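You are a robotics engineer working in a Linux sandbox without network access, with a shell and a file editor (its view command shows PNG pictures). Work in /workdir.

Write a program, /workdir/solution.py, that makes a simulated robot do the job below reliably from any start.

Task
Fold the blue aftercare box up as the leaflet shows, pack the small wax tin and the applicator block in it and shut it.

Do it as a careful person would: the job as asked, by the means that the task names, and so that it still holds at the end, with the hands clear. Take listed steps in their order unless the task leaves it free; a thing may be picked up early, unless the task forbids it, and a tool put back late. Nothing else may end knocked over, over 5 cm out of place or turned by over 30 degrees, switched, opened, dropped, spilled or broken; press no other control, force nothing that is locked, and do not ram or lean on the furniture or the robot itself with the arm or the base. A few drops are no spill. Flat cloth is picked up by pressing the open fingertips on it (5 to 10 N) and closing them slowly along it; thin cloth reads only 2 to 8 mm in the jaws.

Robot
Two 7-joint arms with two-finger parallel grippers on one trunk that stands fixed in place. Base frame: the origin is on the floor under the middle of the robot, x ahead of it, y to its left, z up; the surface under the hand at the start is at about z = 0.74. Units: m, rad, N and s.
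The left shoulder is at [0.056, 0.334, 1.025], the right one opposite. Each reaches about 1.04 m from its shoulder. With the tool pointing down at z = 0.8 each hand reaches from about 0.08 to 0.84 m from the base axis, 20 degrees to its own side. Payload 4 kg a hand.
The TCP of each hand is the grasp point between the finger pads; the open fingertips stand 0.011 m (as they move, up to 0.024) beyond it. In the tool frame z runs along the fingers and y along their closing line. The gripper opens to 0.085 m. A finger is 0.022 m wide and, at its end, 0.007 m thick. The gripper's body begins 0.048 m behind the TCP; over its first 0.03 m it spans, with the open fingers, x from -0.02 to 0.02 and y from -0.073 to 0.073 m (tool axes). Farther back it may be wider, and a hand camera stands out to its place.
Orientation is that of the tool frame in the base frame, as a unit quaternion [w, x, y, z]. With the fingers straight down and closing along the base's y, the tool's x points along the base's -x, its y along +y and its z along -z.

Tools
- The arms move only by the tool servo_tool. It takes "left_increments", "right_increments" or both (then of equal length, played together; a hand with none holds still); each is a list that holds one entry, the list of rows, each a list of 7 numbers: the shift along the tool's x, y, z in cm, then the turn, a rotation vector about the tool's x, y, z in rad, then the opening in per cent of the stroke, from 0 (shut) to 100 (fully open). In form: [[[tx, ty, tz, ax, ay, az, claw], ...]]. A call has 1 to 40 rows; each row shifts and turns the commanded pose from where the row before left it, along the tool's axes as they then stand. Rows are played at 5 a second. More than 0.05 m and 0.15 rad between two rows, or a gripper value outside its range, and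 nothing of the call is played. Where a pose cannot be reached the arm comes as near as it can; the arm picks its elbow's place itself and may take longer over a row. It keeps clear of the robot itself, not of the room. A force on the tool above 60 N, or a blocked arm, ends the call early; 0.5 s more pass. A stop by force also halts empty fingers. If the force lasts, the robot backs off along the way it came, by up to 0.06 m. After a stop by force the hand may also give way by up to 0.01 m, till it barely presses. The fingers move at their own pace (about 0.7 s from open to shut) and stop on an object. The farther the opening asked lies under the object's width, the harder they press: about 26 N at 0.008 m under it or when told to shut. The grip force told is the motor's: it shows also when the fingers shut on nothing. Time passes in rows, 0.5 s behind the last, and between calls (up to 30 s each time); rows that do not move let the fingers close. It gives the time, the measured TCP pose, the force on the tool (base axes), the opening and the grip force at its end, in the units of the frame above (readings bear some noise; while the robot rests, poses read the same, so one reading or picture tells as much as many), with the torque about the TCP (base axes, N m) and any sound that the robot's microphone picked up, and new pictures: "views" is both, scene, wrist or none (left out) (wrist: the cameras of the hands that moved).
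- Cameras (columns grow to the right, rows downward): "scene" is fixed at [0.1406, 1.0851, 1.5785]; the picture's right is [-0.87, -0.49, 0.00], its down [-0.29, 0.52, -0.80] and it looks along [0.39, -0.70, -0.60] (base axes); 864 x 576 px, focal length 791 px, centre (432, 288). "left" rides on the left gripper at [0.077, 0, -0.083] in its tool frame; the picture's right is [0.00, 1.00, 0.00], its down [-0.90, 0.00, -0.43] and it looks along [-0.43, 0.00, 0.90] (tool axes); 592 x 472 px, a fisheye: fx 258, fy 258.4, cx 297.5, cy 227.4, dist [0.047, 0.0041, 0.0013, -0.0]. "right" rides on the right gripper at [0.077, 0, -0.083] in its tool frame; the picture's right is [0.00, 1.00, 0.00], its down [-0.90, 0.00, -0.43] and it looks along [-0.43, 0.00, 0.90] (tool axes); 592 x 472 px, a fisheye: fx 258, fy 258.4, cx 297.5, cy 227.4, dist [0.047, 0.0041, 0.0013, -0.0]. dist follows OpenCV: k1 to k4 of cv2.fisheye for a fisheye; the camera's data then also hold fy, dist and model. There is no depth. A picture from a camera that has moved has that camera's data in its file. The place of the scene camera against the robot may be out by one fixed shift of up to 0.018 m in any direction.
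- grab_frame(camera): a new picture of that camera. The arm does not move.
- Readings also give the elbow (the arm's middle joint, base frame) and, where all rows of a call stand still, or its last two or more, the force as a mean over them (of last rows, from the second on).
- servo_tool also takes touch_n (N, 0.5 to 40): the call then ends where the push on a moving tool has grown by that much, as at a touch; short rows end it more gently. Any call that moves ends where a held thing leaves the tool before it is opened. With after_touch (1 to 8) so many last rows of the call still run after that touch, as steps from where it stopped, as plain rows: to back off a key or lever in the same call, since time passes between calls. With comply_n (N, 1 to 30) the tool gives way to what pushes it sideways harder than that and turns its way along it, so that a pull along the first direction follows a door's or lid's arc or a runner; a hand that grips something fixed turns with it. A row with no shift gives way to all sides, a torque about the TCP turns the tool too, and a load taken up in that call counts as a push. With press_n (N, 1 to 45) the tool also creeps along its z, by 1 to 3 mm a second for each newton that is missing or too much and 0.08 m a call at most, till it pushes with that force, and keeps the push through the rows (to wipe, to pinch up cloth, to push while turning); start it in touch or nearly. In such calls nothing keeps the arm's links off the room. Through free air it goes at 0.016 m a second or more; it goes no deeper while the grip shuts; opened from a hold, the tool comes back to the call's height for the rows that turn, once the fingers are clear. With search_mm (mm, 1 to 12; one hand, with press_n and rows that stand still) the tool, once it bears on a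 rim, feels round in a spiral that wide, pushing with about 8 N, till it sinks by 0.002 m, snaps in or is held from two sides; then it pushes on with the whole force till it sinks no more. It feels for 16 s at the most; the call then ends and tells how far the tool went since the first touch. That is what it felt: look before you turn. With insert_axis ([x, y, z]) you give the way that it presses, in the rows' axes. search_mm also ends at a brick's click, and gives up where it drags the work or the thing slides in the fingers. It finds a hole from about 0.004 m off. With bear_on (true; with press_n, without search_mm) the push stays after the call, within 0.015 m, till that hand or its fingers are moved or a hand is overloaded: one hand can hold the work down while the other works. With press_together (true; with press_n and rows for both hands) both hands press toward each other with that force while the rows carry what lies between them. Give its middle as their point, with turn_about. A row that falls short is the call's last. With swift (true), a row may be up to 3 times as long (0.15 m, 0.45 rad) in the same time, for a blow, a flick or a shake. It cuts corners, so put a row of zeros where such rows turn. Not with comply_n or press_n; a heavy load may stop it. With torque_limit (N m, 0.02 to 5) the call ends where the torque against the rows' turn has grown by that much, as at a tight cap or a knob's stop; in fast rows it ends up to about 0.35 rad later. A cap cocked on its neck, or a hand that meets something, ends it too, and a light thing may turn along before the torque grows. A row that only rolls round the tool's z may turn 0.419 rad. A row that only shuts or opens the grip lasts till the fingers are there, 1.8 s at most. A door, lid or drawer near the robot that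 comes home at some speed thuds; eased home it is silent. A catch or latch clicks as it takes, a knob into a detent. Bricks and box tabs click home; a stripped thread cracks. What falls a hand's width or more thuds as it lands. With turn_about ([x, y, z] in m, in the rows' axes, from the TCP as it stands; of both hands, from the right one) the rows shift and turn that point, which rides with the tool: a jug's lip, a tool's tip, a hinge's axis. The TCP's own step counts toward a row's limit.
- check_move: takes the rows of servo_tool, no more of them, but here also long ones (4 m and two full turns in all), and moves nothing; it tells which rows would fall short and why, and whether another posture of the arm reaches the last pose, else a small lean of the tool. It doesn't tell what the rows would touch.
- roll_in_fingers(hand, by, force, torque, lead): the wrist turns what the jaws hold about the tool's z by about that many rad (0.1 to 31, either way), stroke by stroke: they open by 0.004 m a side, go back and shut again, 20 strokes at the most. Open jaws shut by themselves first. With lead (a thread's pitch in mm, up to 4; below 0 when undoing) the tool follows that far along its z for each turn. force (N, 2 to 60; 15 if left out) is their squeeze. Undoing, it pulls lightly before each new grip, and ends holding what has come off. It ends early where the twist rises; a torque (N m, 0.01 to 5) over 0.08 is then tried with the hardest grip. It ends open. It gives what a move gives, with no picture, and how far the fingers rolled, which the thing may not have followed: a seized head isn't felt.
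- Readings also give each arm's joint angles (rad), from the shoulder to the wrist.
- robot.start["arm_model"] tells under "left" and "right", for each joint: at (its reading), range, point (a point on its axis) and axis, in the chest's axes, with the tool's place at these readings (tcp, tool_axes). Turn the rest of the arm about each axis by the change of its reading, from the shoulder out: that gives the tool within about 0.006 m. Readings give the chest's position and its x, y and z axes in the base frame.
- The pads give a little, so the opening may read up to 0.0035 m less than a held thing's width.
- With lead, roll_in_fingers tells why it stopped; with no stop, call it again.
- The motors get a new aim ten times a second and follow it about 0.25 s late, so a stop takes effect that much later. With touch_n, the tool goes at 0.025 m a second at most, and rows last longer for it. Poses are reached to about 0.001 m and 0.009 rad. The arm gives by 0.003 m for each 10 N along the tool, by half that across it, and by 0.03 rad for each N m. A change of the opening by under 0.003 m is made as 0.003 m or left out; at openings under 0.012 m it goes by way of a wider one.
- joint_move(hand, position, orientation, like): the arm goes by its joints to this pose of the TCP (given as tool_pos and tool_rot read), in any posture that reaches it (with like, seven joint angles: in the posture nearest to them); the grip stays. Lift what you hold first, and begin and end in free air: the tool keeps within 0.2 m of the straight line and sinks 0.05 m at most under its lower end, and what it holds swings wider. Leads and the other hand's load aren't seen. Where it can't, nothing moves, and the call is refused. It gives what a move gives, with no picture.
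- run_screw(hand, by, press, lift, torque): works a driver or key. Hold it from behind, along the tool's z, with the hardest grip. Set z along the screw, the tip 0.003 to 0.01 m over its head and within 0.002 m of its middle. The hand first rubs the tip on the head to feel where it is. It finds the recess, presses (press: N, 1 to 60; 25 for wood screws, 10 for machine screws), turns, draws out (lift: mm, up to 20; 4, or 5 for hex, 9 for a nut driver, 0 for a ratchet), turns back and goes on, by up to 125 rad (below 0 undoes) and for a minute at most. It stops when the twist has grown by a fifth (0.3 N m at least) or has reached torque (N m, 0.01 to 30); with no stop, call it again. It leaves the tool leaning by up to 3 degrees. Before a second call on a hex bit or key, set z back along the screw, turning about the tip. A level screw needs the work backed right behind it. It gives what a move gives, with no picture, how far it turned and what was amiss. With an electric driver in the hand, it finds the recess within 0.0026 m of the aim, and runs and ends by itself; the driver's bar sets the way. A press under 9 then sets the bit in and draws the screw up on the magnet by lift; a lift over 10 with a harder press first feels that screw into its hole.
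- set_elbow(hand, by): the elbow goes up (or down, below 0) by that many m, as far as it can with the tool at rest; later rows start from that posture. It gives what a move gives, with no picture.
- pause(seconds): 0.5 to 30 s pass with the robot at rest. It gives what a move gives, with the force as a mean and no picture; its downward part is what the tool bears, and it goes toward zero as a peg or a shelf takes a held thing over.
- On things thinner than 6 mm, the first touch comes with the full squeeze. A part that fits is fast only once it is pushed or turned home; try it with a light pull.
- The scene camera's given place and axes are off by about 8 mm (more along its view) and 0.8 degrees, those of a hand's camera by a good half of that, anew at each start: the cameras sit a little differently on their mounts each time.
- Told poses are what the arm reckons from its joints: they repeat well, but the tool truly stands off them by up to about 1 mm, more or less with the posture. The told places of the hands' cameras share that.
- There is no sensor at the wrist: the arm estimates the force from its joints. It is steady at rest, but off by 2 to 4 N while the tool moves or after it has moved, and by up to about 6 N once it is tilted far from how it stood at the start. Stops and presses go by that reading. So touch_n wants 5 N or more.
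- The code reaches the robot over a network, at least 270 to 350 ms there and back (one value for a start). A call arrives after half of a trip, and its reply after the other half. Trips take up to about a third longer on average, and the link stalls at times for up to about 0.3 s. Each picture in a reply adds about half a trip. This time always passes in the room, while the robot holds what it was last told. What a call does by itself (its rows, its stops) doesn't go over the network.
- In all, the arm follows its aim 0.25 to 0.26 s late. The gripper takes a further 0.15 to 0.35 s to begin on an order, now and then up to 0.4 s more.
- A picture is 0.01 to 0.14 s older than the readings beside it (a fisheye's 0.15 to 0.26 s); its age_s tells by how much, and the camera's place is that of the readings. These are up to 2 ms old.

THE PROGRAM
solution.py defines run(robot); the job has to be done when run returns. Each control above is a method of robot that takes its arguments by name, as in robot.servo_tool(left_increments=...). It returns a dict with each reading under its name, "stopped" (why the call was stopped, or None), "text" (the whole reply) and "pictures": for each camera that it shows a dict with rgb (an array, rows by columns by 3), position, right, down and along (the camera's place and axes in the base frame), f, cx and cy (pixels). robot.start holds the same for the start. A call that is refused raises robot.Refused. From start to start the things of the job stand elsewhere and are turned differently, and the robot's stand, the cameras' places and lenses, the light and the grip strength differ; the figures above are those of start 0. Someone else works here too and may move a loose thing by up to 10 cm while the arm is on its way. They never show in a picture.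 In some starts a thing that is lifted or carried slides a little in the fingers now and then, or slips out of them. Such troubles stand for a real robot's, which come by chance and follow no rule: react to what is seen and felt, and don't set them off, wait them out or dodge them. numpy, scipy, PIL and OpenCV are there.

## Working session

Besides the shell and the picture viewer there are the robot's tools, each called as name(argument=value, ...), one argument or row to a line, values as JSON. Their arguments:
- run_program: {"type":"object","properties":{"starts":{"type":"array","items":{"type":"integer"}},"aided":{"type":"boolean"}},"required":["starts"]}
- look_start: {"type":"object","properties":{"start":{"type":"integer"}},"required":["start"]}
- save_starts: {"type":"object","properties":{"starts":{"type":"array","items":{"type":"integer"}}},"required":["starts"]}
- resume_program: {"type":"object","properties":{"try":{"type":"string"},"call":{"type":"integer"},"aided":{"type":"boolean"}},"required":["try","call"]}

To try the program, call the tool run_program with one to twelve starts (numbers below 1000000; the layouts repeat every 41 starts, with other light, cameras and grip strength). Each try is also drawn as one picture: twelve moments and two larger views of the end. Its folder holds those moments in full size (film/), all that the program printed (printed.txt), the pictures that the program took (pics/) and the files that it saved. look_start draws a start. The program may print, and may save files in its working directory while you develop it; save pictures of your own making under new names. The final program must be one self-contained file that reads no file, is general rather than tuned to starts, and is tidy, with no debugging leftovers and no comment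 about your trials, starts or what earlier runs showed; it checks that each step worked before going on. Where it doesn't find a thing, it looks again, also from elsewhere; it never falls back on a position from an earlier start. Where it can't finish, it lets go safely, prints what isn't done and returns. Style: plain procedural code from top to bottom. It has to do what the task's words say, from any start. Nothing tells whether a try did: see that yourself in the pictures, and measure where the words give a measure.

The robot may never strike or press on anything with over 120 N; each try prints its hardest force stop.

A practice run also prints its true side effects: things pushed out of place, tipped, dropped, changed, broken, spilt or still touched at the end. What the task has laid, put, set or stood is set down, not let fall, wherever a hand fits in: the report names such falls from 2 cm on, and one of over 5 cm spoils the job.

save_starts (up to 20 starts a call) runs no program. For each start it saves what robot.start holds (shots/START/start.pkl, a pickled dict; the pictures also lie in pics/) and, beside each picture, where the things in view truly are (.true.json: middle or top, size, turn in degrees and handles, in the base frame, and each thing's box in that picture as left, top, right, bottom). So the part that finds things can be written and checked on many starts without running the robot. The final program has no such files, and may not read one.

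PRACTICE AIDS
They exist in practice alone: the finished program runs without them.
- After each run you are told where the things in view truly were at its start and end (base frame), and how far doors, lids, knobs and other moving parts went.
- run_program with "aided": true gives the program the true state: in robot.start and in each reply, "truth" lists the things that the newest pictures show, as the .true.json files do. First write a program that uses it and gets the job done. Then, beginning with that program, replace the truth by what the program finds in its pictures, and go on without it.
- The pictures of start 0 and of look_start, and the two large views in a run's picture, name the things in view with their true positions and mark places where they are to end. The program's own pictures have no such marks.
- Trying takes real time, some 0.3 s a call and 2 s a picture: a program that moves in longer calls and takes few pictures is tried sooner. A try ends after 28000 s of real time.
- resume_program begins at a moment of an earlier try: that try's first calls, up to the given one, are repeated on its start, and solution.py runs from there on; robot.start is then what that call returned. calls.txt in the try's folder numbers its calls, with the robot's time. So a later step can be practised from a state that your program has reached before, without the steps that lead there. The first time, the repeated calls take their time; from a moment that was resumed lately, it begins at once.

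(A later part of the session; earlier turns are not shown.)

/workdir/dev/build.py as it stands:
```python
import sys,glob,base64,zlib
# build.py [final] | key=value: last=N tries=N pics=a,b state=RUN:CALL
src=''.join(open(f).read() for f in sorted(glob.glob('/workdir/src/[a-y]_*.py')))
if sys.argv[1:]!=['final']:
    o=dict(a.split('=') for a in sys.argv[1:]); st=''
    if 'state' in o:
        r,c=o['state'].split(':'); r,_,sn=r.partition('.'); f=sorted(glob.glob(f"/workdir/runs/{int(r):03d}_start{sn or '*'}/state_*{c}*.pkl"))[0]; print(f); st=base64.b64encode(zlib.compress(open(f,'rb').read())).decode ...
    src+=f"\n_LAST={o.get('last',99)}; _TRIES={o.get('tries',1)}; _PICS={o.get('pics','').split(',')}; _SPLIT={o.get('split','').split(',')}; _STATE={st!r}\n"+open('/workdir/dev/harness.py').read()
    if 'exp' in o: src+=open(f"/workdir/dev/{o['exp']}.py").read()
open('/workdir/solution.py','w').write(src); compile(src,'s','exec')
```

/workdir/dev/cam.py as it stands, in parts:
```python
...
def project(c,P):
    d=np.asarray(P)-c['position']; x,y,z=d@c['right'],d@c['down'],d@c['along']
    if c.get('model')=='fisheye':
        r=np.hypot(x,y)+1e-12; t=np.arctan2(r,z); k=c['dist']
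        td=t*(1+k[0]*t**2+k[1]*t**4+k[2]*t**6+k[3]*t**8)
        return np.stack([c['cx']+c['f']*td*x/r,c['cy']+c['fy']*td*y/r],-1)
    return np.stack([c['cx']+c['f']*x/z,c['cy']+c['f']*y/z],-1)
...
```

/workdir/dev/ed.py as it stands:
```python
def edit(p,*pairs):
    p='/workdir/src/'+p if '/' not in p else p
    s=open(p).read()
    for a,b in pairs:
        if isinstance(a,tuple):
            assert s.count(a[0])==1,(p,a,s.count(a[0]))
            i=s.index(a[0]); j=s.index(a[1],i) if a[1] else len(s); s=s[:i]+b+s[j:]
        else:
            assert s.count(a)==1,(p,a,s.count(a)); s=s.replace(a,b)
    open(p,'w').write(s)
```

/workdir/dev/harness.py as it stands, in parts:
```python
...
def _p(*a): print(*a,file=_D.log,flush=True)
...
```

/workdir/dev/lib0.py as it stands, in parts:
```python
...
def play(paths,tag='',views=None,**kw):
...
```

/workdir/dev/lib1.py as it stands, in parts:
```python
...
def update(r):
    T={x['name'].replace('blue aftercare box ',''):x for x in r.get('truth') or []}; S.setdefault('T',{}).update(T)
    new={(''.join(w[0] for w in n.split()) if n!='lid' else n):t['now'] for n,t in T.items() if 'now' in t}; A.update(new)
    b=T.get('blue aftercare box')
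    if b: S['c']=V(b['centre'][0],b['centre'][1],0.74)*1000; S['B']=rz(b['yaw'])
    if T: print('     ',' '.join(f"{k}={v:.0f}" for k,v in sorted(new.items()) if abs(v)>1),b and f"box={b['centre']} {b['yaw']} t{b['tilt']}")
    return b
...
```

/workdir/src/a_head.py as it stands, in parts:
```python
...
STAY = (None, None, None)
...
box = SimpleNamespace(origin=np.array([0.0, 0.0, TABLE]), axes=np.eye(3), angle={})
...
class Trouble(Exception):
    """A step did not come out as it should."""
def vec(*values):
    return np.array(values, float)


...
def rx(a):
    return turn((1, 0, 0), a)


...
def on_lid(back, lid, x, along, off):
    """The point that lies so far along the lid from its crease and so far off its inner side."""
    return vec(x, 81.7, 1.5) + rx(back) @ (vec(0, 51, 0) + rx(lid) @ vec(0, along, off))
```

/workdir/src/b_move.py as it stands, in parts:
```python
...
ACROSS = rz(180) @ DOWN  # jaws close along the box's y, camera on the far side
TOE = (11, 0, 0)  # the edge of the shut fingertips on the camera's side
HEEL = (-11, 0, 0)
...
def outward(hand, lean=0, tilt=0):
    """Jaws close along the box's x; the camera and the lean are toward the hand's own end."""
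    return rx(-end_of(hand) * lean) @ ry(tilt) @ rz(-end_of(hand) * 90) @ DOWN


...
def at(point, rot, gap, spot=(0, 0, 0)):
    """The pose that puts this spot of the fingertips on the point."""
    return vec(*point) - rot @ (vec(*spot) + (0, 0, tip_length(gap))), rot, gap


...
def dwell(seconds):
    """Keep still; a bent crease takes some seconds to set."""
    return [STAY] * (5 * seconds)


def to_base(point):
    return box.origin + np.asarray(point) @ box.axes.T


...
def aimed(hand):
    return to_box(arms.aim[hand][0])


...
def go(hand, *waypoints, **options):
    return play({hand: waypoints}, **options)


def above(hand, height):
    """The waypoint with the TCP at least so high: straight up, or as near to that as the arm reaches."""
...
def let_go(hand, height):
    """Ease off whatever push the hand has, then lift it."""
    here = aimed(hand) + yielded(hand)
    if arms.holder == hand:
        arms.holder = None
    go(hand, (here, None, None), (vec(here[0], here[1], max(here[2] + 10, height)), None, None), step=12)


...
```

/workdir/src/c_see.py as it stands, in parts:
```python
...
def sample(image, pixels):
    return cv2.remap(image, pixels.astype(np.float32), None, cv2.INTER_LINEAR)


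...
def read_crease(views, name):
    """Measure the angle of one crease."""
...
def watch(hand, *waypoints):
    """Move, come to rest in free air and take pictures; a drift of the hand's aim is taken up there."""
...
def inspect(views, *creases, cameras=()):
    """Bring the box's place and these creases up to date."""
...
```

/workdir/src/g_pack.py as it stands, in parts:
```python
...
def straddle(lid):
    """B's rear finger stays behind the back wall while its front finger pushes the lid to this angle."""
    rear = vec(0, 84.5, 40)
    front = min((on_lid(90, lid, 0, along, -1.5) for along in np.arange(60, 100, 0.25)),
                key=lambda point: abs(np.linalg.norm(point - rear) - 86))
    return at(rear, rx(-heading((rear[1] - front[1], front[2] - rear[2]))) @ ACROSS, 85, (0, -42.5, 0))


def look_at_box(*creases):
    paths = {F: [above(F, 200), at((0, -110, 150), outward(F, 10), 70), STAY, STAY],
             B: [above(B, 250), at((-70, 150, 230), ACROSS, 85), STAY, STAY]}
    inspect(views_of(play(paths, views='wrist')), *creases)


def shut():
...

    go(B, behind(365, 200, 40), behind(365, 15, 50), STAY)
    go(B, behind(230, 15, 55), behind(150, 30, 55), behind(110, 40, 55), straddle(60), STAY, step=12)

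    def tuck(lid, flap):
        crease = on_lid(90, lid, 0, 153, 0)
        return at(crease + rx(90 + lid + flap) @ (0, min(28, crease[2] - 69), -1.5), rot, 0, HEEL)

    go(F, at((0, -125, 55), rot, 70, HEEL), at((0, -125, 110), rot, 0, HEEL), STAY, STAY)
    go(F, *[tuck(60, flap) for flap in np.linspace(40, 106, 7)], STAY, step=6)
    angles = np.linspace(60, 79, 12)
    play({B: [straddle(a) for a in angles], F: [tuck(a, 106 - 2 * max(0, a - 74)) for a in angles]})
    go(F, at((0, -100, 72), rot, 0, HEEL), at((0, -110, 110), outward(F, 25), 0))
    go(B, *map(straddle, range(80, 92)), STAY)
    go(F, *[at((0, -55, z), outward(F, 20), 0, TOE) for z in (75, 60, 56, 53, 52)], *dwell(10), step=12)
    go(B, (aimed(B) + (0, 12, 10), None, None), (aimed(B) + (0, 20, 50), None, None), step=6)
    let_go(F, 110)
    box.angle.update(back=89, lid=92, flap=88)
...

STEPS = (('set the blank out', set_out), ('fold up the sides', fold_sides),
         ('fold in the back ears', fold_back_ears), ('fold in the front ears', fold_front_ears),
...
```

```bash
cd /workdir && dev/l 80 . 70 150 | grep -vE "clear_hands|^ T box"
```

```text
/workdir/runs/080_start13
== pack_block at call 148 [475.5 80.] -1.3
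149 597s stand_aside<nearest_hand B[-153.4 368.3 277.2] e[0.4 0.7 0.1] f[0 -1 1] o60.5/0 
150 602s hover_over<pack F[225.7 -188.3 230.2] e[-0.1 -0.3 -0.1] f[2 1 1] o0.0/21 
 T front=89.4 top=89.1 inner=90.1 lid=9.7 flap=49.4 w-=98.0 s+=89.3 w+=95.4 e++=93.2 box[-0.5 -0. 1.] -0.7d t0
 SEE block [835. -66.8] (array([2. , 0.2]), 0, 0.749, 0)
151 605s slide_thing<pack F[249.7 -180.2 109.8] e[-0.3 0.2 -0.4] f[2 4 2] o0.0/21 
 SEE block [834.4 -66.9] (array([1.4, 0.1]), 0, 0.749, 0)
152 607s slide_thing<pack F[354.8 -143 53.6] e[-0.1 -1.5 0.4] f[4 2 3] o0.0/21 
153 609s slide_thing<pack F[355.3 -142.9 43.5] e[0.4 -1.4 14.3] f[1 2 2] o0.0/21 TOUCH 5
154 616s slide_thing<pack F[199.9 -204.1 97.8] e[-0.4 1.3 1.4] f[0 0 0] o0.0/21 
155 617s stand_aside<nearest_hand B[-153.4 368.3 277.2] e[0.4 0.7 0.1] f[0 0 2] o60.5/0 
156 620s hover_over<pack F[132 -227.5 232.3] e[-0.3 2.1 0.9] f[0 3 1] o0.0/21 
 T back=30.2 s-=89.3 e-+=92.2 box[-0.5 -0. 1.] -0.7d t0
 SEE block [751.3 -97.3] (array([2.3, -0.3]), 0, 0.749, 0)
157 622s stand_aside<nearest_hand B[-153.4 368.3 277.2] e[0.4 0.7 0.1] f[0 0 1] o60.5/0 
158 624s hover_over<pack F[206.1 -197.1 231.6] e[-0.5 0.8 0.2] f[-1 2 0] o0.0/22 
 SEE block [752. -97.1] (array([3. , -0.1]), 1, 0.749, 0)
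159 626s slide_thing<pack F[197.1 -200.9 110.8] e[-0.4 0.4 -0.6] f[2 1 0] o0.0/22 
 T e+-=89.6 box[-0.5 -0. 1.] -0.7d t0
 SEE block [750.7 -97.3] (array([1.7, -0.3]), 0, 0.749, 0)
160 628s slide_thing<pack F[278.9 -170.8 54.8] e[0 0.4 0.4] f[1 3 0] o0.0/22 
161 630s slide_thing<pack F[278.9 -170.7 43.8] e[0 0.5 13.4] f[0 2 2] o0.0/18 TOUCH 6
162 635s slide_thing<pack F[200.4 -206.5 97.2] e[0 -1 0.8] f[1 2 0] o0.0/22 
163 636s stand_aside<nearest_hand B[-153.4 368.3 277.2] e[0.4 0.7 0.1] f[-1 0 0] o60.5/0 
164 639s hover_over<pack F[133.2 -230.6 232] e[0.8 -1 0.6] f[2 2 0] o0.0/22 
 SEE block [689.5 -122.6] (array([1.5, 0.4]), 1, 0.749, 0)
165 641s pack<pack_block F[218.5 -198 125.5] e[0 -0.2 -0.5] f[0 1 1] o84.8/0 
 SEE block [688.7 -124.1] (array([0.7, -1.1]), 1, 0.749, 0)
166 644s pack<pack_block F[217.6 -199.4 50.5] e[-0.1 -0.1 0] f[0 0 0] o72.0/0 
 SEE block [688.6 -121.9] (array([0.6, 1.1]), 0, 0.749, 0)
167 647s pack<pack_block F[217.7 -196.1 24.6] e[0.2 1 0.7] f[1 1 1] o72.0/0 
168 649s pack<pack_block F[218.3 -196 26.8] e[0.8 1.1 2.9] f[0 1 4] o40.9/6 
169 655s pack<pack_block F[-0.2 40.5 103.2] e[-0.2 0.5 0.7] f[1 3 1] o40.9/7 
170 659s pack<pack_block F[0.3 40.7 29.1] e[0.3 0.7 5.2] f[0 0 7] o41.2/8 
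171 664s pack<pack_block F[0.2 40.6 100.3] e[0.2 0.6 0.3] f[1 1 0] o58.3/0 
172 666s pack<pack_block F[-0.2 40.2 130.6] e[-0.2 0.2 0.6] f[1 1 2] o85.1/0 
 SEE block [473.4 121.] (array([-0.6, -0.]), 1, 0.752, 0)
== shut at call 172 [475.5 80.] -1.3
173 670s look_at_box<shut F[0.3 -113.1 164.1] e[0.3 -0.5 -0.6] f[2 1 1] o70.4/0 B[-69.5 150.3 241] e[0.5 0.3 0] f[-1 -1 0] o85.1/0 
 SEE box[-0.1 1. 1.] -0.6d t0 back 30/-99 lid 8/10
174 675s shut F[0.4 -103.9 48.5] e[0.4 0.3 -0.3] f[1 3 -1] o70.4/0 
175 678s shut B[1.3 346.9 54.2] e[1.3 0.8 -0.4] f[0 0 3] o85.1/0 
176 685s shut B[0.7 57.5 75.4] e[0.7 0.2 0.9] f[1 1 2] o85.1/0 
177 687s shut F[0 -148.6 119.9] e[0 0.6 -0.6] f[1 2 -2] o0.0/23 
178 691s shut F[1.2 -85.3 110.7] e[1.2 -2 -2] f[1 -4 -4] o0.0/17 
179 694s shut F[1.2 -97.3 75.1] e[1.2 -2 -4.5] f[4 -2 -8] o0.0/18 B[1.5 48.5 74.3] e[1.5 0.3 9.5] f[-5 3 20] o86.4/2 
180 696s shut F[0.5 -119.5 131.2] e[0.5 0.6 -0.5] f[2 3 0] o0.0/22 
181 699s shut B[1.4 43 60] e[1.4 -1 2.9] f[-2 0 7] o86.0/0 
182 708s shut F[0.4 -51.7 82.7] e[0.4 1.2 4.4] f[-1 0 7] o0.0/18 
183 713s shut F[0.5 -51.6 82.6] e[0.5 1.3 4.3] f[-1 0 6] o0.0/19 
184 716s shut B[0.6 64.2 107.2] e[0.6 0.2 0.1] f[0 0 0] o85.1/0 
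185 718s let_go<shut F[0.8 -51.3 110.2] e[0.3 0.1 0.2] f[1 2 0] o0.0/18 
186 721s look_at_box<shut F[0.3 -111.8 164.1] e[0.3 0.8 -0.6] f[0 2 1] o70.0/0 B[-70 149.5 241.3] e[0 -0.5 0.3] f[1 -1 0] o85.1/0 
 T back=49.6 lid=53.6 flap=27.0 e-+=88.7 e++=89.1 box[1. -2. 1.] 0.4d t0
 SEE box[0. 1.1 1.] 0.2d t0 lid 55/54
== TROUBLE the lid does not stay down
```

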